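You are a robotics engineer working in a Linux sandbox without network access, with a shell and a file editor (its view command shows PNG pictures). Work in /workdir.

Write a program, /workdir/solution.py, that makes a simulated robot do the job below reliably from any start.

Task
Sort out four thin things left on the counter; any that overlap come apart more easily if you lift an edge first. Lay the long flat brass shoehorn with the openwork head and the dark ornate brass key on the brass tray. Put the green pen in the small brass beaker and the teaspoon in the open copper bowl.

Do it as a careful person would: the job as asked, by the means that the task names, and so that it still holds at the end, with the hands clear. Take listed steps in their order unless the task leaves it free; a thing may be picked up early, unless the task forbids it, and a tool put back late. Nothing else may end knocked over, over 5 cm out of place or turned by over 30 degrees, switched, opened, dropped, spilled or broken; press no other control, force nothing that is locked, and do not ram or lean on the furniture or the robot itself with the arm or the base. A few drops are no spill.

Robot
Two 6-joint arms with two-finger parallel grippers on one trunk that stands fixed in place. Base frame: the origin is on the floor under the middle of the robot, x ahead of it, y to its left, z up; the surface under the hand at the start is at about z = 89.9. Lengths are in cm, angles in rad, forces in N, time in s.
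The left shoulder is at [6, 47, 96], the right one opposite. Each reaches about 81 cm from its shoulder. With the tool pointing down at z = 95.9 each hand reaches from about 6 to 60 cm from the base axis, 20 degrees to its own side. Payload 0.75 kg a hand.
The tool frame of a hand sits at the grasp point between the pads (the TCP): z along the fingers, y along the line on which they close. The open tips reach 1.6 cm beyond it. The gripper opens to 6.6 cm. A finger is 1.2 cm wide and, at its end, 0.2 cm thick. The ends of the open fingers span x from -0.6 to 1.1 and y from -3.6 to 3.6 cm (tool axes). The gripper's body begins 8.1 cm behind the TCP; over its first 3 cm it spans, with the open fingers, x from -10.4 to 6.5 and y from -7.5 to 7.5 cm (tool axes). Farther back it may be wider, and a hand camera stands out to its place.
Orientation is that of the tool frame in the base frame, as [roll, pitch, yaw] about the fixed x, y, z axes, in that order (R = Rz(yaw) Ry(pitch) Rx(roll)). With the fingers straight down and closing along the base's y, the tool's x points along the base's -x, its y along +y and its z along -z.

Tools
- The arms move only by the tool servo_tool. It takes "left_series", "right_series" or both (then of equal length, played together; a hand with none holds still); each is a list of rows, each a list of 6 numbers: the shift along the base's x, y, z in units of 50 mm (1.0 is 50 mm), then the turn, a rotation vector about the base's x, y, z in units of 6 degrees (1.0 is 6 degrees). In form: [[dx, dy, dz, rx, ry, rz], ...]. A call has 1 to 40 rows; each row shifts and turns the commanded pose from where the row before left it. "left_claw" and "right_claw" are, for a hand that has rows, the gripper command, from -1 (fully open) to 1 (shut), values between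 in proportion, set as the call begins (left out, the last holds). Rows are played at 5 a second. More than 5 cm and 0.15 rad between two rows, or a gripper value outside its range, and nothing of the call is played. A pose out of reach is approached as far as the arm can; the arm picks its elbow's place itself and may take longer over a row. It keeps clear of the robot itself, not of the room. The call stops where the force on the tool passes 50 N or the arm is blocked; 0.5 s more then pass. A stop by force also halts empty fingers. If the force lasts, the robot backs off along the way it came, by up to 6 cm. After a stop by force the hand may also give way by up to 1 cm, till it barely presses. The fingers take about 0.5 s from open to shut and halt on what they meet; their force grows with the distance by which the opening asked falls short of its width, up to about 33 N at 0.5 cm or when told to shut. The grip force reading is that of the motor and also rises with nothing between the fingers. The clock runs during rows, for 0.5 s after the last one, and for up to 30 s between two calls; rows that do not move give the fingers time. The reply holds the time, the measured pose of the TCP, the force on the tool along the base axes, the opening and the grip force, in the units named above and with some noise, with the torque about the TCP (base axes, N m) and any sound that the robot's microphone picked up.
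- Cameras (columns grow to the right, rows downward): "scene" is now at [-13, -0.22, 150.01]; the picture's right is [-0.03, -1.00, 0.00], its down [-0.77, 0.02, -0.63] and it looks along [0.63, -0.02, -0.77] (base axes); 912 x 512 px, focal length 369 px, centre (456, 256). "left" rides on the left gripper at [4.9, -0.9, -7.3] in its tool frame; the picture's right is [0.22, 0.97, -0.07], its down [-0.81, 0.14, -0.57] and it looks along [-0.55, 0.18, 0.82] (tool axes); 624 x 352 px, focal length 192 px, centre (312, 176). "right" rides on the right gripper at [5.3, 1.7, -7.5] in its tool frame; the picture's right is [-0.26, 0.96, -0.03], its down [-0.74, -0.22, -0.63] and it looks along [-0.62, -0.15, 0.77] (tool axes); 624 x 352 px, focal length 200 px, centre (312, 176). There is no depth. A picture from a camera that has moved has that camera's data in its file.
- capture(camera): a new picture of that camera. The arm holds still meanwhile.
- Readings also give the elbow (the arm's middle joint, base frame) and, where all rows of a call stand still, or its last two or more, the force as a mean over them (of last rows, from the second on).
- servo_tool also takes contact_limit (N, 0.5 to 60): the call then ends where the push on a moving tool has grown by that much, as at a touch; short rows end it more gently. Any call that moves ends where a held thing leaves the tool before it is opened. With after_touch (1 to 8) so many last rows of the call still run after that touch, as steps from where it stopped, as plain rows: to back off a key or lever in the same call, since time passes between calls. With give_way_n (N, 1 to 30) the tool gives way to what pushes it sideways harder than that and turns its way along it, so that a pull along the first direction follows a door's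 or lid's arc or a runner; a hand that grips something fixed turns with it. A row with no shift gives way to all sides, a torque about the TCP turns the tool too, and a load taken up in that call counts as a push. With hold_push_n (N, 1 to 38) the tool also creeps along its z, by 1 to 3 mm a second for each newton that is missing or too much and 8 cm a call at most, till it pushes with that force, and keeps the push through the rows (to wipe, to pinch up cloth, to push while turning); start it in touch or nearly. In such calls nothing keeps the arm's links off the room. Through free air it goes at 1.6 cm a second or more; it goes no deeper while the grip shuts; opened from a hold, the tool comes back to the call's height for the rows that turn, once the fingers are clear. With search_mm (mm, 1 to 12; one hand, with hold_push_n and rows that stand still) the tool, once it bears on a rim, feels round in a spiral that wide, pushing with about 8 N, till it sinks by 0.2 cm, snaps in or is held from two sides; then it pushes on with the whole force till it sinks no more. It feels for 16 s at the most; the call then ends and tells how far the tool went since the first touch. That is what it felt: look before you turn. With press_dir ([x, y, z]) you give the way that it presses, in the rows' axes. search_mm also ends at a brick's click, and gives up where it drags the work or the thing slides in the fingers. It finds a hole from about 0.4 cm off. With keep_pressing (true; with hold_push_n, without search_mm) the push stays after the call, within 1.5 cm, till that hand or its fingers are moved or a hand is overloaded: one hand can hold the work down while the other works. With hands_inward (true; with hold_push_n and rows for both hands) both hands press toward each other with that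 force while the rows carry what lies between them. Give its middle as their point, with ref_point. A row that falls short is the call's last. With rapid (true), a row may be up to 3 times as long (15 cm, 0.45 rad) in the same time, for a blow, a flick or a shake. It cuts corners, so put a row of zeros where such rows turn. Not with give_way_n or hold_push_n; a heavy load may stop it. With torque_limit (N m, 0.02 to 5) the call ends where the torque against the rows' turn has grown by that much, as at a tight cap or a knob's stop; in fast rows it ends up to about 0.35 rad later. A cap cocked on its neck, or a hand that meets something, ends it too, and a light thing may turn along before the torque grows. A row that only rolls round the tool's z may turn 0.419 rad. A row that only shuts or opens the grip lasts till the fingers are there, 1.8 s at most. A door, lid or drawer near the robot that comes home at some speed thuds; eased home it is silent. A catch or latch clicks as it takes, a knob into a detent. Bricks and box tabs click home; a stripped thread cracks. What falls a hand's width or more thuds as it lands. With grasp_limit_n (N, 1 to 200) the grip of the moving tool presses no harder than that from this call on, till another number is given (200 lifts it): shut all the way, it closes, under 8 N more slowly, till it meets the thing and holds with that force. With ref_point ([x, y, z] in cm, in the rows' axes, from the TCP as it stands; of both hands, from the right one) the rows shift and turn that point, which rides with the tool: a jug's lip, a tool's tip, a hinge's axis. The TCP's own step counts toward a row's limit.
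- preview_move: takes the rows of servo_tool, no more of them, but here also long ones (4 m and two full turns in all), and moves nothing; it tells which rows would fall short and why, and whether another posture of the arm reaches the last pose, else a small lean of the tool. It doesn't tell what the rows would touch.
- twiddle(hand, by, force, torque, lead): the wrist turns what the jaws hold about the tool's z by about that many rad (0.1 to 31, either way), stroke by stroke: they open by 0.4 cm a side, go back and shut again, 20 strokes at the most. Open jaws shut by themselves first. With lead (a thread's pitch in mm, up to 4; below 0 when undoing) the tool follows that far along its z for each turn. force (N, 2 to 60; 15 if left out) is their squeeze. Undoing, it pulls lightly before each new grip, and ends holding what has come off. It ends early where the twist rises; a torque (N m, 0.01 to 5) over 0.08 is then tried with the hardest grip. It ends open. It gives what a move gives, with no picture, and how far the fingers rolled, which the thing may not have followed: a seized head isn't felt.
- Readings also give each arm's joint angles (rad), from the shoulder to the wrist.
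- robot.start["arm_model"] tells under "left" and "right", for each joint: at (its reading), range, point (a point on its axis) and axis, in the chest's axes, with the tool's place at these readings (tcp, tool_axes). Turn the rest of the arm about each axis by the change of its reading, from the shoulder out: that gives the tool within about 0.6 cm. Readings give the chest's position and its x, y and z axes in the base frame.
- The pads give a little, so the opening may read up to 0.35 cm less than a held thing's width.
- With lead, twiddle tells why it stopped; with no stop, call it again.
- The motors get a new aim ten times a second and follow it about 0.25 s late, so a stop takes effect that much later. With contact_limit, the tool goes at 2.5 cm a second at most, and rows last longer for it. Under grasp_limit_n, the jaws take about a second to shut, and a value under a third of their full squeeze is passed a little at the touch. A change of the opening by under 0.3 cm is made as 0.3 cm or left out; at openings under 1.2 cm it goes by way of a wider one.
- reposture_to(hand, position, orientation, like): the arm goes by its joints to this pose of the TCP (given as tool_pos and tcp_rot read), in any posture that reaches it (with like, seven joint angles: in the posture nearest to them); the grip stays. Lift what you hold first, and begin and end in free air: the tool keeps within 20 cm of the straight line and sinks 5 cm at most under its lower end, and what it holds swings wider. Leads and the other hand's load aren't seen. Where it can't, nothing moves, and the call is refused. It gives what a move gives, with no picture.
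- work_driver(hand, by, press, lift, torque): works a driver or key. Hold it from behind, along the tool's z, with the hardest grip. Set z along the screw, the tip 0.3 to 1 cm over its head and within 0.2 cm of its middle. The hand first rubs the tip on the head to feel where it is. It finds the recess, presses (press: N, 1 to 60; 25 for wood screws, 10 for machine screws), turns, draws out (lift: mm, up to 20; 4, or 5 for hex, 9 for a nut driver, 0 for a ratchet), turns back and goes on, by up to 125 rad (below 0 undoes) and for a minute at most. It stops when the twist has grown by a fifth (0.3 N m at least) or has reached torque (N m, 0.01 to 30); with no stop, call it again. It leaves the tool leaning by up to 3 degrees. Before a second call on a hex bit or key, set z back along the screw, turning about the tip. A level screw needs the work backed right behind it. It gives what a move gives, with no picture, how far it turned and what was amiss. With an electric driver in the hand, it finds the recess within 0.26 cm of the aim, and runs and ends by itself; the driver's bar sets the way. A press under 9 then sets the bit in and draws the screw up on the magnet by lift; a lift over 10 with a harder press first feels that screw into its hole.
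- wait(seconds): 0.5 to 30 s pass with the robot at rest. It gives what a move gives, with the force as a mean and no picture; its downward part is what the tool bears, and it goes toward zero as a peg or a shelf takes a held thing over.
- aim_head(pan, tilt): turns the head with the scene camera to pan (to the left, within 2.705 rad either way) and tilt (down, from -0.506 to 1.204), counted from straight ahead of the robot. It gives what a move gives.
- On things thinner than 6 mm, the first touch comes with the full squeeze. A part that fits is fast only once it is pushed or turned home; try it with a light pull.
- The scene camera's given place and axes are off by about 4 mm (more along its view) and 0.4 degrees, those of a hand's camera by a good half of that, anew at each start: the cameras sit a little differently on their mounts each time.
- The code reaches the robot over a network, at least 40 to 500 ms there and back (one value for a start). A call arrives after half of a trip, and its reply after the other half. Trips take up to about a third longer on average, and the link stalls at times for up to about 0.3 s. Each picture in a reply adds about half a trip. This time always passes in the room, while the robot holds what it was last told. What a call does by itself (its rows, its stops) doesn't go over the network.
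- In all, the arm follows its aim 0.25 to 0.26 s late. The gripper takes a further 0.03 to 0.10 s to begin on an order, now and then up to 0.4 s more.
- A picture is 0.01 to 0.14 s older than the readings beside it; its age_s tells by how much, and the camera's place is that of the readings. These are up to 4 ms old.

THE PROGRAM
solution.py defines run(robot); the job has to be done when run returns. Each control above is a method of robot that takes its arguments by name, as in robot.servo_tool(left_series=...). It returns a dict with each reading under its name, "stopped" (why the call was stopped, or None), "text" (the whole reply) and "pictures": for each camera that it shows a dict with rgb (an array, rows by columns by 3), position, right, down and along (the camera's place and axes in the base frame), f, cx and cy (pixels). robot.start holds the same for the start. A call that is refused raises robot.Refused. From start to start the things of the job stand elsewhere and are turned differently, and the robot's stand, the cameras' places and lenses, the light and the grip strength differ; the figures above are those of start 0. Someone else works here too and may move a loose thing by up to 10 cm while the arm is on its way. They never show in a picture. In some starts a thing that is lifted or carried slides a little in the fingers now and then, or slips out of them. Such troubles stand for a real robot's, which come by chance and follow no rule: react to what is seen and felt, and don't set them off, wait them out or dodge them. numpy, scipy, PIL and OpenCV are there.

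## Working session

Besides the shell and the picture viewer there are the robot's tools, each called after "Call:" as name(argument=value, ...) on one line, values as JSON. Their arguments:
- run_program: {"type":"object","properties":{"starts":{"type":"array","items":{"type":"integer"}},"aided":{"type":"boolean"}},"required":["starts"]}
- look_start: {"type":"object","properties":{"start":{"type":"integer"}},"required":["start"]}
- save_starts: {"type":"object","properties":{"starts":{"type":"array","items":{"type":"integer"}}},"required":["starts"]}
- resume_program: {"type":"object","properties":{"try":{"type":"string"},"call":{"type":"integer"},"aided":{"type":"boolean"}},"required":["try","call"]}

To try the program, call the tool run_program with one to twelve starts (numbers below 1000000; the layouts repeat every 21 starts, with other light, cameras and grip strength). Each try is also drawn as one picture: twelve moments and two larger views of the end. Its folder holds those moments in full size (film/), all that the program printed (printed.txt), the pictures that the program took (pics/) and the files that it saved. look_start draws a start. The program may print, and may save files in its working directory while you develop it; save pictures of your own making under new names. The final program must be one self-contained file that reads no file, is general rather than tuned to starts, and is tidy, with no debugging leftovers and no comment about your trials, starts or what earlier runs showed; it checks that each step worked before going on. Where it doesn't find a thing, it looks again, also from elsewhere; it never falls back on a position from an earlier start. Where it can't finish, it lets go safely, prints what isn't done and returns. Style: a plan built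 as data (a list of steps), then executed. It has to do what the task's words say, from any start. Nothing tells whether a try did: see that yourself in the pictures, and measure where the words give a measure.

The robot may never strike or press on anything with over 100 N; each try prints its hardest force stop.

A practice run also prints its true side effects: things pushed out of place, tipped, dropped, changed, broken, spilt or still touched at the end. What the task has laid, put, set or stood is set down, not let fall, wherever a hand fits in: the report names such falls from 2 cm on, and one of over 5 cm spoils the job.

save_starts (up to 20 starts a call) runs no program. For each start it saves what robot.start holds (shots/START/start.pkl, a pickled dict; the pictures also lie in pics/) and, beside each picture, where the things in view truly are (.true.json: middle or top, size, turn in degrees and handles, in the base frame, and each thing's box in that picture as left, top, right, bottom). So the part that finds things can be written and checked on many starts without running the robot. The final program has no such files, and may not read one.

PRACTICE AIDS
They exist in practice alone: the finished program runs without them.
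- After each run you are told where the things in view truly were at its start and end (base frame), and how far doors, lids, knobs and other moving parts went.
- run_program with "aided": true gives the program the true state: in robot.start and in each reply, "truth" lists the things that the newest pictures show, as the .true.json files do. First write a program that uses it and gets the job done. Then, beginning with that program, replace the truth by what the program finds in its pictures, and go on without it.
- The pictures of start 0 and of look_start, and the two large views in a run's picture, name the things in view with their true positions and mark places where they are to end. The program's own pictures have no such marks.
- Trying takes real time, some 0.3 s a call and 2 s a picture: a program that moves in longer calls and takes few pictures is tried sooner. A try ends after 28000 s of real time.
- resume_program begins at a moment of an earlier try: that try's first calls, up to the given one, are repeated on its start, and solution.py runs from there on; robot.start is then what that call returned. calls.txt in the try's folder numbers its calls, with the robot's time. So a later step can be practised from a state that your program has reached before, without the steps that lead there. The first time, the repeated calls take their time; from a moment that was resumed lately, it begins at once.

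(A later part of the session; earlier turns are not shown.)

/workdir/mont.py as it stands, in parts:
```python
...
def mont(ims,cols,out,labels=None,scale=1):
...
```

```bash
cd /workdir && cat dev.py mont.py trace.py t1.py t2.py t3.py; ls shots/0 shots/0/pics; cat shots/0/pics/*scene*.true.json | head -80
```

```text
import numpy as np,cv2,pickle,json,glob
from scipy.spatial.transform import Rotation as Rot
from mont import mont
np.set_printoptions(precision=2,suppress=True,linewidth=200)
def project(p,P):
    d=np.asarray(P,float)-p['position']; z=d@p['along']
    z=np.where(z>1e-3,z,1e-3)
    return np.stack([p['cx']+p['f']*(d@p['right'])/z-.5,p['cy']+p['f']*(d@p['down'])/z-.5],-1)
def rect(p,z,x0,x1,y0,y1,res):
    xs=np.arange(x1,x0,-res);ys=np.arange(y1,y0,-res)
    X,Y=np.meshgrid(xs,ys,indexing='ij')
    uv=project(p,np.stack([X,Y,X*0+z],-1)).astype(np.float32)
    im=cv2.remap(np.ascontiguousarray(p['rgb'][...,::-1]),uv[...,0],uv[...,1],cv2.INTER_CUBIC)
    return im,(lambda q:(int(round((y1-q[1])/res)),int(round((x1-q[0])/res))))
def axis(t):
    a=t['yaw']+(-90 if t['name']=='brass shoehorn' else 90 if t['name']=='brass big key' else 0)
    L,W=(t['size'][2],t['size'][0]) if t['name'] in('brass shoehorn','brass big key') else t['size'][:2]
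    return np.radians(a),L,W
def drawtruth(im,px,truth):
    for t in truth:
        if 'size' not in t: continue
        a,L,W=axis(t);u=np.array([np.cos(a),np.sin(a)]);v=np.array([-u[1],u[0]]);c=np.array(t['centre'][:2])
        cv2.polylines(im,[np.array([px(c+i*u*L/2+j*v*W/2) for i,j in((1,1),(1,-1),(-1,-1),(-1,1))])],True,(255,255,0),1)
        cv2.line(im,px(c),px(c+u*L/2),(255,0,0),1)
def itemview(p,t,z,L,W,res=0.025,off=(0,0,0),grid=True):
    a,_,_=axis(t);a+=np.radians(off[2]);u=np.array([np.cos(a),np.sin(a),0]);v=np.array([-u[1],u[0],0]);c=np.array([*t['centre'][:2],z])+off[0]*u+off[1]*v
    U,V=np.meshgrid(np.arange(-L,L,res),np.arange(W,-W,-res))
    uv=project(p,c+U[...,None]*u+V[...,None]*v).astype(np.float32)
    im=cv2.remap(np.ascontiguousarray(p['rgb'][...,::-1]),uv[...,0],uv[...,1],cv2.INTER_CUBIC)
    if grid:
        for i in range(-int(L),int(L)+1):
            for j in range(-int(W),int(W)+1):
                cv2.circle(im,(int((i+L)/res),int((W-j)/res)),1 if i%5 or j%5 else 3,(255,255,0),-1)
    return im
NAMES={'brass big key':'key','brass shoehorn':'shoehorn','pen':'pen','teaspoon':'teaspoon','brass beaker':'beaker','copper weighing bowl':'bowl','tarnished brass tray':'tray'}
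def shots(run):
    """every picture of a run with tag, readings and truth"""
    L=pickle.load(open(glob.glob(f'runs/{run:03d}_*')[0]+'/log.pkl','rb'));T={};tag=('start',{});out=[]
    for name,k,r in L:
        if name=='note': tag=(k,r);continue
        if name=='start': start=r
        if 'time' in r: q=r
        for t in r.get('truth',[]):
            if t['name'] in NAMES: T[NAMES[t['name']]]=t
        for c,p in r['pictures'].items():
            p['rgb']=cv2.imdecode(p['rgb'],1)
            out.append(dict(run=run,tag=tag[0],info=tag[1],cam=c,pic=p,reading=q,truth=dict(T),start=start))
    return out
import sys,cv2,numpy as np
def mont(ims,cols,out,labels=None,scale=1):
    r=[]
    H=max(i.shape[0] for i in ims);W=max(i.shape[1] for i in ims)
    for k,im in enumerate(ims):
        if im.ndim==2: im=cv2.cvtColor(im,cv2.COLOR_GRAY2BGR)
        c=np.zeros((H,W,3),np.uint8);c[:im.shape[0],:im.shape[1]]=im
        if scale!=1:c=cv2.resize(c,None,fx=scale,fy=scale,interpolation=cv2.INTER_CUBIC if scale>1 else cv2.INTER_AREA)
        if labels: cv2.putText(c,str(labels[k]),(3,15),0,.5,(0,255,255),1)
        r.append(c)
    while len(r)%cols:r.append(r[0]*0)
    cv2.imwrite(out,np.vstack([np.hstack(r[i:i+cols]) for i in range(0,len(r),cols)]))
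if __name__=='__main__':
    fs=sys.argv[4:]
    mont([cv2.imread(f) for f in fs],int(sys.argv[2]),sys.argv[1],[f.split('/')[-1] for f in fs],float(sys.argv[3]))
from dev import *
import sys
run=int(sys.argv[1]);t0,t1=map(float,sys.argv[2:4]);names=sys.argv[4:]
L=pickle.load(open(glob.glob(f'runs/{run:03d}_*')[0]+'/log.pkl','rb'));n=-1
for name,k,r in L:
    if name=='note': continue
    n+=1
    if name!='servo_tool' or not t0<=r['time']<=t1: continue
    h='left' if 'left_series' in k else 'right';rows=np.array(k[h+'_series'])
    print(n,r['time'],h[0],len(rows),rows.sum(0)[:3]*5,r[h+'_tool_pos'],'F',r[h+'_wrist_force'][2],'w',r[h+'_gripper_width'],r[h+'_joint angles'][1:4:2],[(t['centre'],t['yaw'],t['tilt']) for m in names for t in r.get('truth',[]) if NAMES.get(t['name'])==m],*[l for l in r['text'].split('\n') if not l.startswith(('left_','right_','chest','head','time',h+' joints','truth'))])
from dev import *
import sys
ims=[];ls=[]
for s in map(int,sys.argv[1:]):
    d=pickle.load(open(f'shots/{s}/start.pkl','rb'));T={t['name']:t for t in json.load(open(f'shots/{s}/pics/000_scene.true.json'))['things']}
    c=T['brass shoehorn']['centre']
    im,px=rect(d['pictures']['scene'],c[2],c[0]-18,c[0]+34,c[1]-32,c[1]+40,.2)
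    l=np.log(im[...,::-1].astype(np.float32)+8)
    F=np.stack([l.mean(-1),l[...,0]-l[...,1],l[...,1]-l[...,2]],-1)
    ref=np.median(F[130:230].reshape(-1,3),0);print(s,ref)
    ims.append(im);ls.append(s)
    for k,g in enumerate((150,600,300)):
        ims.append(np.clip(128+(F[...,k]-ref[k])*g,0,255).astype(np.uint8));ls.append('Lab'[k])
mont(ims,4,'tmp/z.png',ls,1.2)
from dev import *
L=pickle.load(open('runs/002_start0/log.pkl','rb'))+pickle.load(open('runs/003_start3/log.pkl','rb'))
def balls(w,cam):
    b=[(x,s*(w/2+y),z,r) for s in(-1,1) for x,y,z,r in((.25,.1,1,.6),(.25,.6,-.4,.9),(.25,1.2,-2,1.4),(.25,1.9,-4,2),(.25,1.6,-6.5,2))]
    b+=[(x,y,-10.4,2.4) for x in(-1,1) for y in(-5.4,-2.7,0,2.7,5.4)]
    b+=[(*cam,1.6),(-5,0,-13,2.2),(-8.3,0,-12.3,3),(0,0,-15,3.6),(0,0,-20,4)]
    return np.array(b)
FING=np.array([(x,y,z) for x0,x1,y1,z in ((-.5,.9,.2,1.6),(-1.6,2.0,3.7,-3.2),(-1.7,2.1,4,-5),(-1.6,2,3.2,-7)) for x in(x0,x1) for y in(0,y1)])
ims=[];im2=[]
for tag,r in L:
    if 'right_tcp_rot' in r:q=r
    for c,p in r['pictures'].items():
        if c=='scene' and tag!='scene':
            h='left' if 'beaker' in tag else 'right'
            R=Rot.from_euler('xyz',q[h+'_tcp_rot']).as_matrix();P=np.array(q[h+'_tool_pos'])
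            im=cv2.resize((255*(p['rgb'][...,::-1]/255)**.6).astype(np.uint8),None,fx=3,fy=3,interpolation=cv2.INTER_CUBIC)
            for b in balls(q[h+'_gripper_width'],(5.3,1.7,-7.4) if h=='right' else (4.8,-.8,-6.8)):
                X=P+R@b[:3];u=(project(p,X)+.5)*3
                cv2.circle(im,tuple(u.astype(int)),int(3*b[3]*p['f']/((X-p['position'])@p['along'])),(0,255,0),1)
            u=((project(p,P-R[:,2]*10)+.5)*3).astype(int)
            ims.append(im[u[1]-220:u[1]+220,u[0]-250:u[0]+250])
        elif c!='scene' and tag in('key12','horn5','pen','beaker top'):
            R=Rot.from_euler('xyz',q[c+'_tcp_rot']).as_matrix();P=np.array(q[c+'_tool_pos']);im=(255*(p['rgb'][...,::-1]/255)**.6).astype(np.uint8).copy()
            for s in(-1,1):
                u=project(p,P+((FING+[0,q[c+'_gripper_width']/2,0])*[1,s,1])@R.T)
                cv2.polylines(im,[cv2.convexHull(u.astype(np.int32))],True,(0,255,0))
            im2.append(im)
for s in (1,5,9,12):
  q=pickle.load(open(f'shots/{s}/start.pkl','rb'))
  for c in('left','right'):
    p=q['pictures'][c];R=Rot.from_euler('xyz',q[c+'_tcp_rot']).as_matrix();P=np.array(q[c+'_tool_pos']);im=(255*(p['rgb'][...,::-1]/255)**.6).astype(np.uint8).copy()
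    for s in(-1,1):
        u=project(p,P+((FING+[0,q[c+'_gripper_width']/2,0])*[1,s,1])@R.T)
        cv2.polylines(im,[cv2.convexHull(u.astype(np.int32))],True,(0,255,0))
    im2.append(im)
mont(ims,3,'tmp/z.png');mont(im2,3,'tmp/z2.png',None,.8)
import time
from dev import *
exec(''.join(open(f'src/{f}.py').read() for f in('a_base','c_arm','d_plan')))
N={'brass big key':'key','brass shoehorn':'shoehorn','pen':'pen','teaspoon':'teaspoon','brass beaker':'beaker','copper weighing bowl':'bowl','tarnished brass tray':'tray'}
class R: pass
for s in range(20):
    r=R();r.start=pickle.load(open(f'shots/{s}/start.pkl','rb'))
    T={N[t['name']]:t for t in json.load(open(f'shots/{s}/pics/000_scene.true.json'))['things'] if t['name'] in N}
    w=World(T['pen']['foot_top_z'][0]);arms=[Arm(r,'left'),Arm(r,'right')]
    if s==0: print(np.radians(arms[1].angles(arms[1].pose)),r.start['right_joint angles'])
    for n,t in T.items(): w.poses[n]=shift(*t['centre'][:2],w.level)@turn('z',np.degrees(axis(t)[0]))
    for st in PLAN:
        t0=time.time();ro=plan_route(w,arms,st);a=ro.arm
        g=w.poses[st.item]@ro.grasp;p=ro.spot@ro.grasp
        loc=np.linalg.inv(w.poses[st.place])@ro.spot
        print(s,st.item[:5].ljust(5),a.side[0],ro.place,'cost %.1f grip %.1f lean %.0f cant %.0f camside %+.0f | span %.1f %.1f | put lean %.0f item tilt %.0f roll %.0f'%(ro.cost,ro.grip.x,np.degrees(np.arcsin(g[2,0])),np.degrees(np.arcsin(g[2,1])),ro.grasp[0,0],length(a.wrist(g)),length(a.wrist(p)),np.degrees(np.arccos(-p[2,2])),np.degrees(np.arcsin(ro.spot[2,0])),np.degrees(np.arctan2(ro.spot[2,1],ro.spot[2,2]))),loc[:2,3],'%.0f'%heading(loc),'gap %.1f over %.1f'%(w.gap(st.item,ro.spot[None])[0],tray_overhang(w,st.item,ro.spot)) if st.place=='tray' else '','%.1fs'%(time.time()-t0))
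        if st.place=='tray': w.poses[st.item]=ro.spot
        else: del w.poses[st.item]; w.filled.add(st.place)
shots/0:
pics
start.pkl

shots/0/pics:
000_left.json
000_left.png
000_left.true.json
000_right.json
000_right.png
000_right.true.json
000_scene.json
000_scene.png
000_scene.true.json
{"time_s": 0.0, "things": [{"name": "brass big key", "centre": [44.7, -24.6, 90.2], "size": [5.1, 0.6, 11.6], "yaw": -96.0, "tilt": 89, "foot_top_z": [89.8, 90.5], "box": [546, 205, 568, 242]}, {"name": "tarnished brass tray", "centre": [62.5, -28.7, 90.7], "size": [26.0, 18.0, 1.5], "yaw": -101.0, "tilt": 0, "foot_top_z": [89.9, 91.4], "box": [508, 144, 617, 198]}, {"name": "teaspoon", "centre": [52.8, -11.8, 90.6], "size": [14.0, 2.9, 1.4], "yaw": -96.0, "tilt": 0, "foot_top_z": [89.9, 91.3], "handles": [[53.0, -9.9, 90.6]], "box": [469, 194, 528, 203]}, {"name": "copper weighing bowl", "centre": [63.3, -4.5, 92.4], "size": [12.0, 11.4, 5.0], "yaw": -6.0, "tilt": 0, "foot_top_z": [89.9, 94.9], "box": [442, 142, 491, 184]}, {"name": "brass shoehorn", "centre": [46.4, -12.4, 90.2], "size": [5.0, 0.7, 24.0], "yaw": -16.0, "tilt": 89, "foot_top_z": [89.6, 90.8], "box": [452, 207, 557, 232]}, {"name": "pen", "centre": [43.4, 4.5, 90.4], "size": [14.2, 1.2, 1.0], "yaw": 163.0, "tilt": 0, "foot_top_z": [89.9, 90.9], "box": [419, 207, 439, 252]}, {"name": "brass beaker", "centre": [57.8, 22.2, 93.7], "size": [6.6, 6.6, 7.5], "yaw": -98.0, "tilt": 0, "foot_top_z": [89.9, 97.4], "box": [337, 155, 368, 195]}, {"name": "gift card", "centre": [49.2, 75.4, 90.0], "size": [8.6, 5.4, 0.1], "yaw": -16.0, "tilt": 0, "foot_top_z": [89.9, 90.0], "box": [94, 202, 143, 232]}]}
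```

View /workdir/start0/pics/000_scene.png

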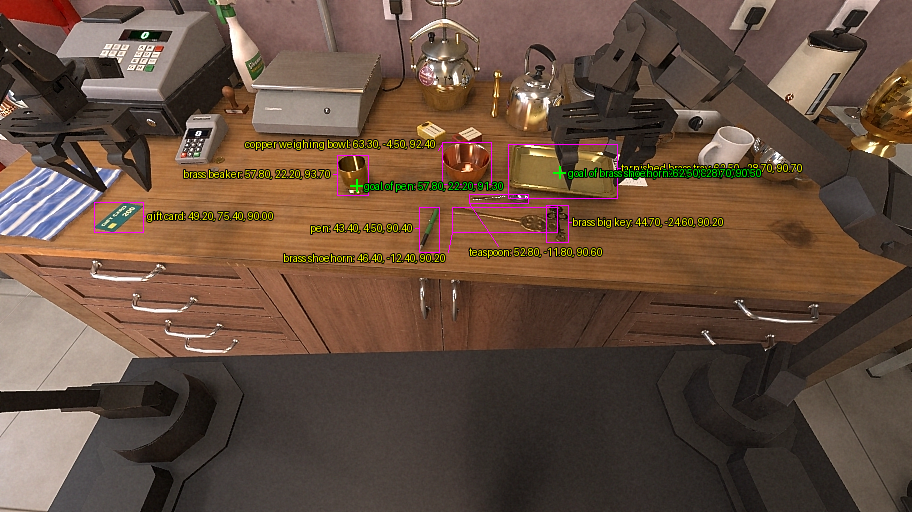

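```bash
cd /workdir && ls runs/004*/ runs/004*/pics runs/004*/film && cat runs/004*/printed.txt && python3 t3.py
```

```text
runs/004_start0/:
calls.txt
film
film.png
log.pkl
pics
printed.txt
solution.py

runs/004_start0/film:
00_0s.png
01_11s.png
02_33s.png
03_49s.png
04_61s.png
05_81s.png
06_95s.png
07_118s.png
08_140s.png
09_157s.png
10_191s.png
11_203s.png

runs/004_start0/pics:
000_left.json
000_left.png
000_right.json
000_right.png
000_scene.json
000_scene.png
004_scene.json
004_scene.png
006_right.json
006_right.png
007_scene.json
007_scene.png
009_right.json
009_right.png
019_right.json
019_right.png
025_right.json
025_right.png
026_scene.json
026_scene.png
045_scene.json
045_scene.png
047_right.json
047_right.png
049_scene.json
049_scene.png
052_right.json
052_right.png
062_right.json
062_right.png
066_right.json
066_right.png
067_scene.json
067_scene.png
079_scene.json
079_scene.png
081_left.json
081_left.png
082_scene.json
082_scene.png
084_left.json
084_left.png
095_left.json
095_left.png
101_left.json
101_left.png
102_scene.json
102_scene.png
112_scene.json
112_scene.png
114_right.json
114_right.png
115_scene.json
115_scene.png
117_right.json
117_right.png
126_right.json
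126_right.png
133_right.json
133_right.png
134_scene.json
134_scene.png
147_scene.json
147_scene.png
shoehorn right tray cost 0.5 lean -14 cant 0 expect [-1.79  0.    1.9 ]
  touch dz 0.27 t 19.6 w 2.85 F 15.8 lag 0.66 in tool [-1.74  0.1   2.22] yaw -16.0 tilt 89 z 0.3 [-0.3  0.9]
  shut t 21.5 w 0.75 F 11.5 lag 0.66 in tool [-1.41  0.07  2.15] yaw -13.0 tilt 89 z 0.3 [-0.4  1. ]
  lift t 23.7 w 0.75 F -9.5 lag -2.03 in tool [-1.47 -0.03  2.09] yaw -12.0 tilt 88 z 2.0 [1.1 2.8]
  above t 32.3 w 0.75 F 2.1 lag -2.40 in tool [-1.58  0.12  2.17] yaw -38.0 tilt 90 z 4.0 [3.3 4.7]
  down dz 0.56 t 47.2 w 0.69 F 14.2 lag 0.85 in tool [-1.53  0.06  2.07] yaw -39.0 tilt 90 z 1.1 [-0.1  2.3]
  open t 49.0 w 2.79 F 7.1 lag 0.41 in tool [-1.95 -0.22  2.01] yaw -41.0 tilt 90 z 0.8 [-0.1  1.8]
  away t 51.7 w 2.79 F -8.4 lag -2.25 in tool [-1.89 -0.43  6.53] yaw -41.0 tilt 90 z 0.8 [0.  1.7]
key right tray cost 1.0 lean -21 cant 0 expect [0.23 0.   1.52]
  touch dz 0.19 t 71.5 w 2.58 F 9.5 lag 0.76 in tool [0.33 0.04 1.68] yaw -87.0 tilt 89 z 0.3 [-0.1  0.6]
  shut t 73.3 w 0.69 F 9.6 lag 0.78 in tool [ 0.39 -0.18  1.68] yaw -87.0 tilt 89 z 0.3 [-0.2  0.7]
  lift t 75.6 w 0.69 F -9.7 lag -1.56 in tool [ 0.37 -0.2   1.72] yaw -88.0 tilt 87 z 2.5 [1.9 3. ]
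  above t 82.0 w 0.69 F -5.4 lag -0.43 in tool [0.67 0.03 1.8 ] yaw -37.0 tilt 87 z 3.8 [3.  4.5]
  down dz 0.33 t 90.6 w 0.66 F 4.1 lag 0.34 in tool [0.66 0.07 1.82] yaw -38.0 tilt 89 z 0.6 [0.1 1.1]
  open t 92.4 w 2.55 F 3.9 lag 0.25 in tool [0.57 0.3  1.75] yaw -38.0 tilt 89 z 0.6 [0.2 0.9]
  away t 94.9 w 2.58 F -7.8 lag -2.81 in tool [0.47 0.01 5.67] yaw -37.0 tilt 89 z 0.6 [0.2 0.9]
pen left beaker cost 2.0 lean -7 cant 0 expect [-2.31  0.    1.48]
  touch dz 0.02 t 114.4 w 3.18 F 6.1 lag 0.52 in tool [-2.13  0.05  1.5 ] yaw 163.0 tilt 0 z 0.5 [0. 1.]
  shut t 116.2 w 0.87 F 7.6 lag 0.46 in tool [-2.19 -0.32  1.43] yaw 161.0 tilt 1 z 0.5 [0. 1.]
  lift t 118.5 w 0.87 F -7.9 lag -2.15 in tool [-2.2  -0.27  1.45] yaw 161.0 tilt 2 z 2.3 [1.7 3. ]
  above t 131.2 w 0.84 F 1.4 lag -1.12 in tool [-2.92 -0.23  1.77] yaw 33.0 tilt 70 z 15.6 [ 8.7 22.4]
  1 over t 137.2 w 0.84 F 6.4 lag -0.06 in tool [-3.01 -0.32  1.76] yaw 34.0 tilt 69 z 8.7 [ 1.9 15.5]
  down dz 0.18 t 138.5 w 0.84 F 6.6 lag 0.12 in tool [-3.09 -0.33  1.83] yaw 32.0 tilt 69 z 7.7 [ 0.9 14.6]
  open t 140.3 w 3.24 F 5.0 lag -0.15 in tool [-2.9   0.69  2.68] yaw 27.0 tilt 87 z 7.2 [ 0.7 13.6]
  away t 142.6 w 3.24 F -9.3 lag -3.00 in tool [-2.9   0.95  6.61] yaw 27.0 tilt 87 z 7.2 [ 0.7 13.6]
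teaspoon right bowl cost 3.2 lean 7 cant 14 expect [ 0.53 -0.07  1.16]
  touch dz 0.23 t 165.9 w 2.4 F 13.0 lag 0.68 in tool [ 0.51 -0.24  1.46] yaw -96.0 tilt 0 z 0.7 [0.  1.4]
  shut t 167.8 w 0.45 F 5.2 lag 0.55 in tool [ 0.4  -0.09  1.35] yaw -96.0 tilt 9 z 0.7 [-0.2  1.7]
  lift t 170.0 w 0.45 F -6.2 lag -1.31 in tool [ 0.48 -0.11  1.32] yaw -97.0 tilt 11 z 3.3 [2.2 4.4]
  above t 180.2 w 0.45 F -1.5 lag -3.38 in tool [ 0.4  -0.52  1.61] yaw -96.0 tilt 42 z 10.5 [ 5.3 15.7]
  1 over t 186.9 w 0.42 F -5.0 lag -2.30 in tool [ 0.44 -0.68  1.57] yaw -96.0 tilt 42 z 6.1 [ 0.9 11.3]
  down dz -0.08 t 190.7 w 0.42 F 3.3 lag -0.15 in tool [ 0.5  -0.6   1.56] yaw -96.0 tilt 42 z 4.9 [-0.3 10.1]
  open t 192.3 w 2.4 F 2.3 lag -0.09 in tool [ 0.15 -1.41  1.4 ] yaw -95.0 tilt 36 z 4.5 [-0.2  9.2]
  away t 194.8 w 2.43 F -0.3 lag -3.07 in tool [-1.35 -1.97  4.23] yaw -114.0 tilt 31 z 3.7 [-0.6  7.9]
[ 0.86 -0.35  0.    1.93  0.85] [0.857, 0.03, 0.0, 1.194, 0.002, 1.932, 0.853]
0 shoeh r tray cost 0.5 grip 2.2 lean -14 cant 0 camside +1 | span 49.8 55.7 | put lean 14 item tilt 0 roll 0 [0. 0.] -30 gap 8.6 over 0.4 0.5s
0 key   r tray cost 1.0 grip -0.2 lean -21 cant 0 camside -1 | span 41.5 54.9 | put lean 21 item tilt 0 roll 0 [-4.5 -3. ] 155 gap 2.1 over -0.2 0.4s
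0 pen   l beaker cost 2.0 grip 2.6 lean -7 cant 0 camside +1 | span 54.7 53.8 | put lean 63 item tilt 70 roll 0 [-1.28  1.28] 135  0.1s
0 teasp r bowl cost 3.2 grip 0.3 lean 7 cant 14 camside -1 | span 54.9 57.0 | put lean 55 item tilt -41 roll 15 [0.26 2.88] -90  0.2s
1 shoeh r tray cost 3.5 grip 2.2 lean 28 cant 0 camside -1 | span 49.5 57.5 | put lean 29 item tilt 0 roll 6 [ 0. -0.] -30 gap 9.8 over 0.4 0.5s
1 key   r tray cost 3.4 grip -0.2 lean 28 cant 0 camside +1 | span 41.8 57.3 | put lean 29 item tilt 0 roll -6 [-4.5 -3. ] 155 gap 2.1 over -0.1 0.4s
1 pen   l beaker cost 1.0 grip -2.6 lean -7 cant 0 camside -1 | span 40.9 52.7 | put lean 63 item tilt -70 roll 0 [-1.74 -0.47] 15  0.1s
1 teasp r bowl cost 13.3 grip 0.3 lean -13 cant -21 camside +1 | span 54.1 58.4 | put lean 72 item tilt -56 roll 0 [ 1.87 -1.08] 150  0.2s
2 shoeh r tray cost 1.8 grip 2.2 lean -28 cant 0 camside +1 | span 52.3 55.7 | put lean 28 item tilt 0 roll 0 [ 0. -0.] -30 gap 6.6 over 0.4 0.5s
2 key   r tray cost 3.1 grip -0.2 lean -35 cant 0 camside -1 | span 44.2 55.9 | put lean 35 item tilt 0 roll 0 [-4.5 -3. ] 155 gap 2.1 over -0.2 0.4s
2 pen   l beaker cost 1.0 grip -2.6 lean -7 cant 0 camside -1 | span 37.2 52.0 | put lean 63 item tilt -70 roll 0 [ 0.9  -1.56] 120  0.1s
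2 teasp l bowl cost 3.5 grip 0.3 lean 20 cant -14 camside +1 | span 56.0 54.2 | put lean 42 item tilt -41 roll 30 [-2.59  1.21] -15  0.3s
3 shoeh r tray cost 1.0 grip 2.2 lean -21 cant 0 camside +1 | span 50.3 55.0 | put lean 21 item tilt 0 roll 0 [0. 0.] -30 gap 8.1 over 0.4 0.6s
3 key   r tray cost 1.5 grip -0.2 lean -21 cant 0 camside -1 | span 44.2 56.9 | put lean 21 item tilt 0 roll 0 [-4.5 -3. ] 155 gap 2.1 over -0.2 0.4s
3 pen   l beaker cost 1.0 grip -2.6 lean 7 cant 0 camside +1 | span 52.6 50.8 | put lean 63 item tilt -70 roll 0 [1.28 1.28] -135  0.1s
3 teasp r bowl cost 6.4 grip 0.3 lean -14 cant -14 camside +1 | span 56.2 57.5 | put lean 63 item tilt -48 roll 0 [0.   2.59] -90  0.2s
4 shoeh r tray cost 1.1 grip 2.2 lean -21 cant 0 camside +1 | span 48.8 55.9 | put lean 21 item tilt 0 roll 0 [ 0. -0.] -30 gap 9.4 over 0.4 0.7s
4 key   r tray cost 1.3 grip -0.2 lean 21 cant 0 camside +1 | span 42.1 56.3 | put lean 21 item tilt 0 roll 0 [-4.5 -3. ] 155 gap 2.1 over -0.2 0.5s
4 pen   l beaker cost 0.9 grip -2.6 lean -7 cant 0 camside -1 | span 49.6 53.8 | put lean 63 item tilt -70 roll 0 [-0.47 -1.74] 75  0.1s
4 teasp r bowl cost 6.4 grip 0.3 lean -7 cant -14 camside +1 | span 56.1 58.0 | put lean 61 item tilt -48 roll 15 [0.91 2.41] -105  0.3s
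5 shoeh r tray cost 2.8 grip 2.2 lean 28 cant 0 camside -1 | span 49.7 56.3 | put lean 29 item tilt 0 roll 6 [0. 0.] -30 gap 9.5 over 0.4 0.7s
5 key   r tray cost 3.0 grip -0.2 lean 28 cant 0 camside +1 | span 42.9 56.8 | put lean 29 item tilt 0 roll -6 [-4.5 -3. ] 155 gap 2.1 over -0.1 0.4s
5 pen   l beaker cost 0.8 grip -2.6 lean 7 cant 0 camside +1 | span 54.9 52.9 | put lean 63 item tilt -70 roll 0 [1.81 0.  ] 180  0.1s
5 teasp r bowl cost 6.4 grip 0.3 lean 7 cant 14 camside -1 | span 58.5 57.8 | put lean 55 item tilt -41 roll 15 [-2.72  1.  ] -15  0.3s
6 shoeh r tray cost 1.8 grip 2.2 lean -28 cant 0 camside +1 | span 49.2 55.1 | put lean 28 item tilt 0 roll 0 [0. 0.] -30 gap 6.5 over 0.4 0.6s
6 key   r tray cost 2.4 grip -0.2 lean -28 cant 0 camside -1 | span 42.5 57.0 | put lean 28 item tilt 0 roll 0 [-4.5 -3. ] 155 gap 2.1 over -0.2 0.4s
6 pen   l beaker cost 1.0 grip -2.6 lean 14 cant 0 camside +1 | span 48.5 46.6 | put lean 56 item tilt -70 roll 0 [-0.9  -1.56] 60  0.1s
6 teasp r bowl cost 8.7 grip 0.3 lean -14 cant -14 camside +1 | span 56.6 58.1 | put lean 70 item tilt -56 roll -15 [-2.12  0.3 ] -15  0.3s
7 shoeh r tray cost 2.1 grip 2.2 lean -28 cant 0 camside +1 | span 53.9 56.8 | put lean 28 item tilt 0 roll 0 [0. 0.] -30 gap 7.0 over 0.4 0.7s
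7 key   r tray cost 3.4 grip -0.2 lean 35 cant 0 camside +1 | span 45.7 56.5 | put lean 35 item tilt 0 roll 0 [-4.5 -3. ] 155 gap 2.1 over -0.2 0.5s
7 pen   l beaker cost 0.9 grip -2.6 lean 14 cant 0 camside +1 | span 41.2 48.6 | put lean 56 item tilt -70 roll 0 [-1.74  0.47] -15  0.1s
7 teasp l bowl cost 6.0 grip 0.3 lean 13 cant -21 camside +1 | span 55.6 56.3 | put lean 54 item tilt -48 roll 30 [ 1.41 -2.11] 135  0.3s
8 shoeh r tray cost 3.4 grip 2.2 lean 28 cant 0 camside -1 | span 47.5 57.3 | put lean 29 item tilt 0 roll 6 [ 0. -0.] -30 gap 9.5 over 0.4 0.6s
8 key   r tray cost 3.0 grip -0.2 lean -28 cant 0 camside -1 | span 40.1 56.9 | put lean 29 item tilt 0 roll -6 [-4.5 -3. ] 155 gap 2.1 over -0.1 0.4s
8 pen   l beaker cost 3.4 grip 2.6 lean -14 cant 0 camside +1 | span 55.9 55.9 | put lean 67 item tilt 70 roll -60 [-0.01 -1.63] -75  0.0s
8 teasp r bowl cost 1.8 grip 0.3 lean 7 cant 7 camside -1 | span 57.1 55.7 | put lean 52 item tilt -41 roll 15 [-2.72  1.  ] -15  0.2s
9 shoeh r tray cost 2.9 grip 2.2 lean -28 cant 0 camside +1 | span 56.2 57.0 | put lean 29 item tilt 0 roll 6 [-0.  0.] -30 gap 9.4 over 0.4 0.6s
9 key   r tray cost 4.2 grip -0.2 lean 35 cant 0 camside +1 | span 49.8 57.7 | put lean 35 item tilt 0 roll 0 [-4.5 -3. ] 155 gap 2.0 over -0.2 0.4s
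9 pen   l beaker cost 0.8 grip -2.6 lean 14 cant 0 camside +1 | span 43.9 52.4 | put lean 56 item tilt -70 roll 0 [-1.56  0.9 ] -30  0.1s
9 teasp l bowl cost 1.7 grip 0.3 lean 14 cant -14 camside +1 | span 55.8 54.8 | put lean 33 item tilt -34 roll 15 [-1.34  2.85] -60  0.4s
10 shoeh r tray cost 0.4 grip 2.2 lean -14 cant 0 camside +1 | span 51.2 55.0 | put lean 14 item tilt 0 roll 0 [-0.  0.] -30 gap 9.5 over 0.4 0.7s
10 key   r tray cost 0.8 grip -0.2 lean -14 cant 0 camside -1 | span 44.7 56.6 | put lean 14 item tilt 0 roll 0 [-4.5 -3. ] 155 gap 2.1 over -0.2 0.5s
10 pen   l beaker cost 1.0 grip -2.6 lean 7 cant 0 camside +1 | span 39.7 52.3 | put lean 63 item tilt -70 roll 0 [ 1.74 -0.47] 165  0.1s
10 teasp l bowl cost 3.3 grip 0.3 lean -20 cant 14 camside -1 | span 56.0 55.6 | put lean 42 item tilt -41 roll 30 [ 2.59 -1.21] 165  0.3s
11 shoeh r tray cost 2.8 grip 2.2 lean 28 cant 0 camside -1 | span 50.8 56.3 | put lean 29 item tilt 0 roll 6 [ 0. -0.] -30 gap 8.8 over 0.4 0.6s
11 key   r tray cost 3.3 grip -0.2 lean 28 cant 0 camside +1 | span 44.0 57.1 | put lean 29 item tilt 0 roll -6 [-4.5 -3. ] 155 gap 2.1 over -0.1 0.4s
11 pen   l beaker cost 0.6 grip -2.6 lean 14 cant 0 camside +1 | span 50.3 53.1 | put lean 56 item tilt -70 roll 0 [-1.56  0.9 ] -30  0.1s
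11 teasp l bowl cost 6.6 grip 0.3 lean 26 cant -21 camside +1 | span 57.1 55.7 | put lean 43 item tilt -41 roll 30 [-2.59  1.21] -15  0.3s
12 shoeh r tray cost 0.5 grip 2.2 lean -14 cant 0 camside +1 | span 50.6 56.0 | put lean 14 item tilt 0 roll 0 [0. 0.] -30 gap 9.8 over 0.4 0.6s
12 key   r tray cost 1.0 grip -0.2 lean -21 cant 0 camside -1 | span 42.3 55.0 | put lean 21 item tilt 0 roll 0 [-4.5 -3. ] 155 gap 2.1 over -0.2 0.5s
12 pen   l beaker cost 1.0 grip -2.6 lean -7 cant 0 camside -1 | span 50.3 54.4 | put lean 63 item tilt -70 roll 0 [ 1.56 -0.9 ] 150  0.1s
12 teasp r bowl cost 7.0 grip 0.3 lean -14 cant -7 camside +1 | span 56.1 58.0 | put lean 65 item tilt -48 roll 15 [-1.51 -2.09] 60  0.3s
13 shoeh r tray cost 1.0 grip 2.2 lean -21 cant 0 camside +1 | span 51.8 55.2 | put lean 21 item tilt 0 roll 0 [0. 0.] -30 gap 8.6 over 0.4 0.7s
13 key   r tray cost 1.8 grip -0.2 lean -21 cant 0 camside -1 | span 45.6 57.3 | put lean 21 item tilt 0 roll 0 [-4.5 -3. ] 155 gap 2.1 over -0.2 0.5s
13 pen   l beaker cost 0.8 grip -2.6 lean 14 cant 0 camside +1 | span 52.7 50.7 | put lean 56 item tilt -70 roll 0 [-1.74  0.47] -15  0.1s
13 teasp l bowl cost 3.4 grip 0.3 lean 20 cant -14 camside +1 | span 55.9 55.1 | put lean 42 item tilt -41 roll 30 [-2.82  0.5 ] 0  0.4s
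14 shoeh r tray cost 1.0 grip 2.2 lean -21 cant 0 camside +1 | span 48.9 55.5 | put lean 21 item tilt 0 roll 0 [0. 0.] -30 gap 9.6 over 0.4 0.7s
14 key   r tray cost 1.2 grip -0.2 lean -21 cant 0 camside -1 | span 42.4 56.3 | put lean 21 item tilt 0 roll 0 [-4.5 -3. ] 155 gap 2.1 over -0.2 0.4s
14 pen   l beaker cost 0.9 grip -2.6 lean -7 cant 0 camside -1 | span 48.6 54.4 | put lean 63 item tilt -70 roll 0 [1.74 0.47] -165  0.1s
14 teasp l bowl cost 7.1 grip 0.3 lean 26 cant -21 camside +1 | span 56.7 56.8 | put lean 43 item tilt -41 roll 30 [2.85 0.25] -165  0.2s
15 shoeh r tray cost 0.4 grip 2.2 lean -14 cant 0 camside +1 | span 49.3 54.8 | put lean 14 item tilt 0 roll 0 [0. 0.] -30 gap 9.6 over 0.4 0.6s
15 key   r tray cost 0.5 grip -0.2 lean -14 cant 0 camside -1 | span 42.7 55.9 | put lean 14 item tilt 0 roll 0 [-4.5 -3. ] 155 gap 2.1 over -0.2 0.4s
15 pen   l beaker cost 1.0 grip -2.6 lean 7 cant 0 camside +1 | span 54.3 53.8 | put lean 63 item tilt -70 roll 0 [-1.74  0.47] -15  0.1s
15 teasp r bowl cost 5.4 grip 0.3 lean -7 cant -14 camside +1 | span 54.6 57.2 | put lean 61 item tilt -48 roll 15 [-0.91 -2.41] 75  0.3s
16 shoeh r tray cost 1.8 grip 2.2 lean -28 cant 0 camside +1 | span 51.6 55.3 | put lean 28 item tilt 0 roll 0 [0. 0.] -30 gap 9.6 over 0.4 0.6s
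16 key   r tray cost 2.3 grip -0.2 lean 28 cant 0 camside +1 | span 45.7 56.6 | put lean 28 item tilt 0 roll 0 [-4.5 -3. ] 155 gap 2.1 over -0.2 0.4s
16 pen   l beaker cost 0.8 grip -2.6 lean -14 cant 0 camside -1 | span 47.1 51.6 | put lean 56 item tilt -70 roll 0 [1.28 1.28] -135  0.1s
16 teasp l bowl cost 9.3 grip 0.3 lean 32 cant -21 camside +1 | span 57.2 55.9 | put lean 50 item tilt -48 roll 45 [-2.37  0.71] -0  0.2s
17 shoeh r tray cost 0.7 grip 2.2 lean -14 cant 0 camside +1 | span 49.2 56.4 | put lean 14 item tilt 0 roll 0 [-0.  0.] -30 gap 8.1 over 0.4 0.6s
17 key   r tray cost 1.0 grip -0.2 lean -21 cant 0 camside -1 | span 40.9 55.4 | put lean 21 item tilt 0 roll 0 [-4.5 -3. ] 155 gap 2.1 over -0.2 0.4s
17 pen   l beaker cost 0.8 grip -2.6 lean 7 cant 0 camside +1 | span 43.2 53.0 | put lean 63 item tilt -70 roll 0 [-1.74  0.47] -15  0.0s
17 teasp r bowl cost 2.1 grip 0.3 lean 7 cant 7 camside -1 | span 56.0 56.8 | put lean 52 item tilt -41 roll 15 [-0.5   2.85] -75  0.2s
18 shoeh r tray cost 2.2 grip 2.2 lean 21 cant 0 camside -1 | span 47.6 56.7 | put lean 22 item tilt 0 roll 6 [0. 0.] -30 gap 9.4 over 0.4 0.6s
18 key   r tray cost 2.1 grip -0.2 lean -21 cant 0 camside -1 | span 41.5 56.7 | put lean 22 item tilt 0 roll -6 [-4.5 -3. ] 155 gap 2.1 over -0.1 0.4s
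18 pen   l beaker cost 1.0 grip -2.6 lean 14 cant 0 camside +1 | span 53.5 47.3 | put lean 56 item tilt -70 roll 0 [0.47 1.74] -105  0.1s
18 teasp r bowl cost 3.0 grip 0.3 lean 7 cant 7 camside -1 | span 56.1 57.5 | put lean 52 item tilt -41 roll 15 [ 0.5  -2.85] 105  0.2s
19 shoeh r tray cost 3.7 grip 2.2 lean 28 cant 0 camside -1 | span 49.0 57.6 | put lean 29 item tilt 0 roll 6 [ 0. -0.] -30 gap 7.0 over 0.4 0.7s
19 key   r tray cost 4.0 grip -0.2 lean 35 cant 0 camside +1 | span 38.6 56.1 | put lean 35 item tilt 0 roll -6 [-4.5 -3. ] 155 gap 2.1 over -0.1 0.4s
19 pen   l beaker cost 2.6 grip 2.6 lean 21 cant 0 camside -1 | span 56.8 52.5 | put lean 52 item tilt 70 roll -30 [ 1.38 -1.09] -30  0.1s
19 teasp r bowl cost 4.2 grip 0.3 lean 7 cant 14 camside -1 | span 55.8 57.9 | put lean 55 item tilt -41 roll 15 [-1.66 -2.37] 60  0.2s
```

```bash
cd /workdir && python3 trace.py 4 178 200 bowl teaspoon; python3 - <<'E'
import cv2
from mont import mont
a=cv2.imread('runs/004_start0/film/10_191s.png');print(a.shape)
b=cv2.imread('runs/004_start0/film/11_203s.png')
mont([a,b],2,'tmp/z.png')
E
```

```text
110 179.0 r 2 [-0.07  0.03  1.05] [63.08, -3.34, 100.6] F -8.0 w 0.45 [0.826, 0.733] [([63.3, -4.5, 92.4], -6.0, 0), ([63.5, -1.9, 99.8], -96.0, 41)]
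111 180.2 r 2 [-0.06  0.1   1.03] [63.16, -3.26, 101.23] F -1.5 w 0.45 [0.826, 0.719] [([63.3, -4.5, 92.4], -6.0, 0), ([63.6, -1.8, 100.4], -96.0, 42)]
114 183.1 r 5 [-0.14  0.02 -3.6 ] [63.0, -3.28, 97.77] F 0.7 w 0.42 [0.819, 0.85] [([63.3, -4.5, 92.4], -6.0, 0), ([63.4, -1.8, 97.0], -96.0, 42)]
115 184.4 r 2 [ 0.02  0.04 -1.14] [62.95, -3.26, 96.98] F 1.0 w 0.42 [0.819, 0.878] [([63.3, -4.5, 92.4], -6.0, 0), ([63.3, -1.8, 96.2], -96.0, 42)]
116 185.6 r 2 [ 0.07  0.02 -0.35] [62.99, -3.23, 97.02] F -1.6 w 0.42 [0.819, 0.88] [([63.3, -4.5, 92.4], -6.0, 0), ([63.3, -1.7, 96.3], -95.0, 43)]
117 186.9 r 2 [ 0.03 -0.01 -0.39] [62.9, -3.33, 96.83] F -5.0 w 0.42 [0.819, 0.88] [([63.3, -4.5, 92.4], -6.0, 0), ([63.2, -1.8, 96.0], -96.0, 42)]
118 188.2 r 2 [ 0.12  0.09 -1.2 ] [62.98, -3.23, 96.79] F 4.0 w 0.42 [0.819, 0.888] [([63.3, -4.5, 92.4], -6.0, 0), ([63.3, -1.7, 96.0], -95.0, 43)]
119 189.4 r 2 [ 0.04 -0.01 -1.16] [63.03, -3.19, 96.69] F 6.1 w 0.42 [0.822, 0.888] [([63.3, -4.5, 92.4], -6.0, 0), ([63.4, -1.7, 95.9], -95.0, 43)]
120 190.7 r 2 [-0.01 -0.05 -1.06] [63.04, -3.23, 95.55] F 3.3 w 0.42 [0.836, 0.892] [([63.3, -4.5, 92.4], -6.0, 0), ([63.4, -1.7, 94.8], -96.0, 42)]
121 192.3 r 4 [0. 0. 0.] [63.01, -3.23, 95.61] F 2.3 w 2.4 [0.834, 0.892] [([62.8, -4.5, 93.0], -9.0, 9), ([62.6, -1.7, 94.4], -95.0, 36)]
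122 194.8 r 8 [-2.02 -2.68  5.23] [61.0, -5.68, 97.86] F -0.3 w 2.43 [0.7, 1.033] [([61.1, -5.5, 92.4], -9.0, 0), ([61.5, -3.4, 93.6], -114.0, 31)]
(400, 640, 3)
```

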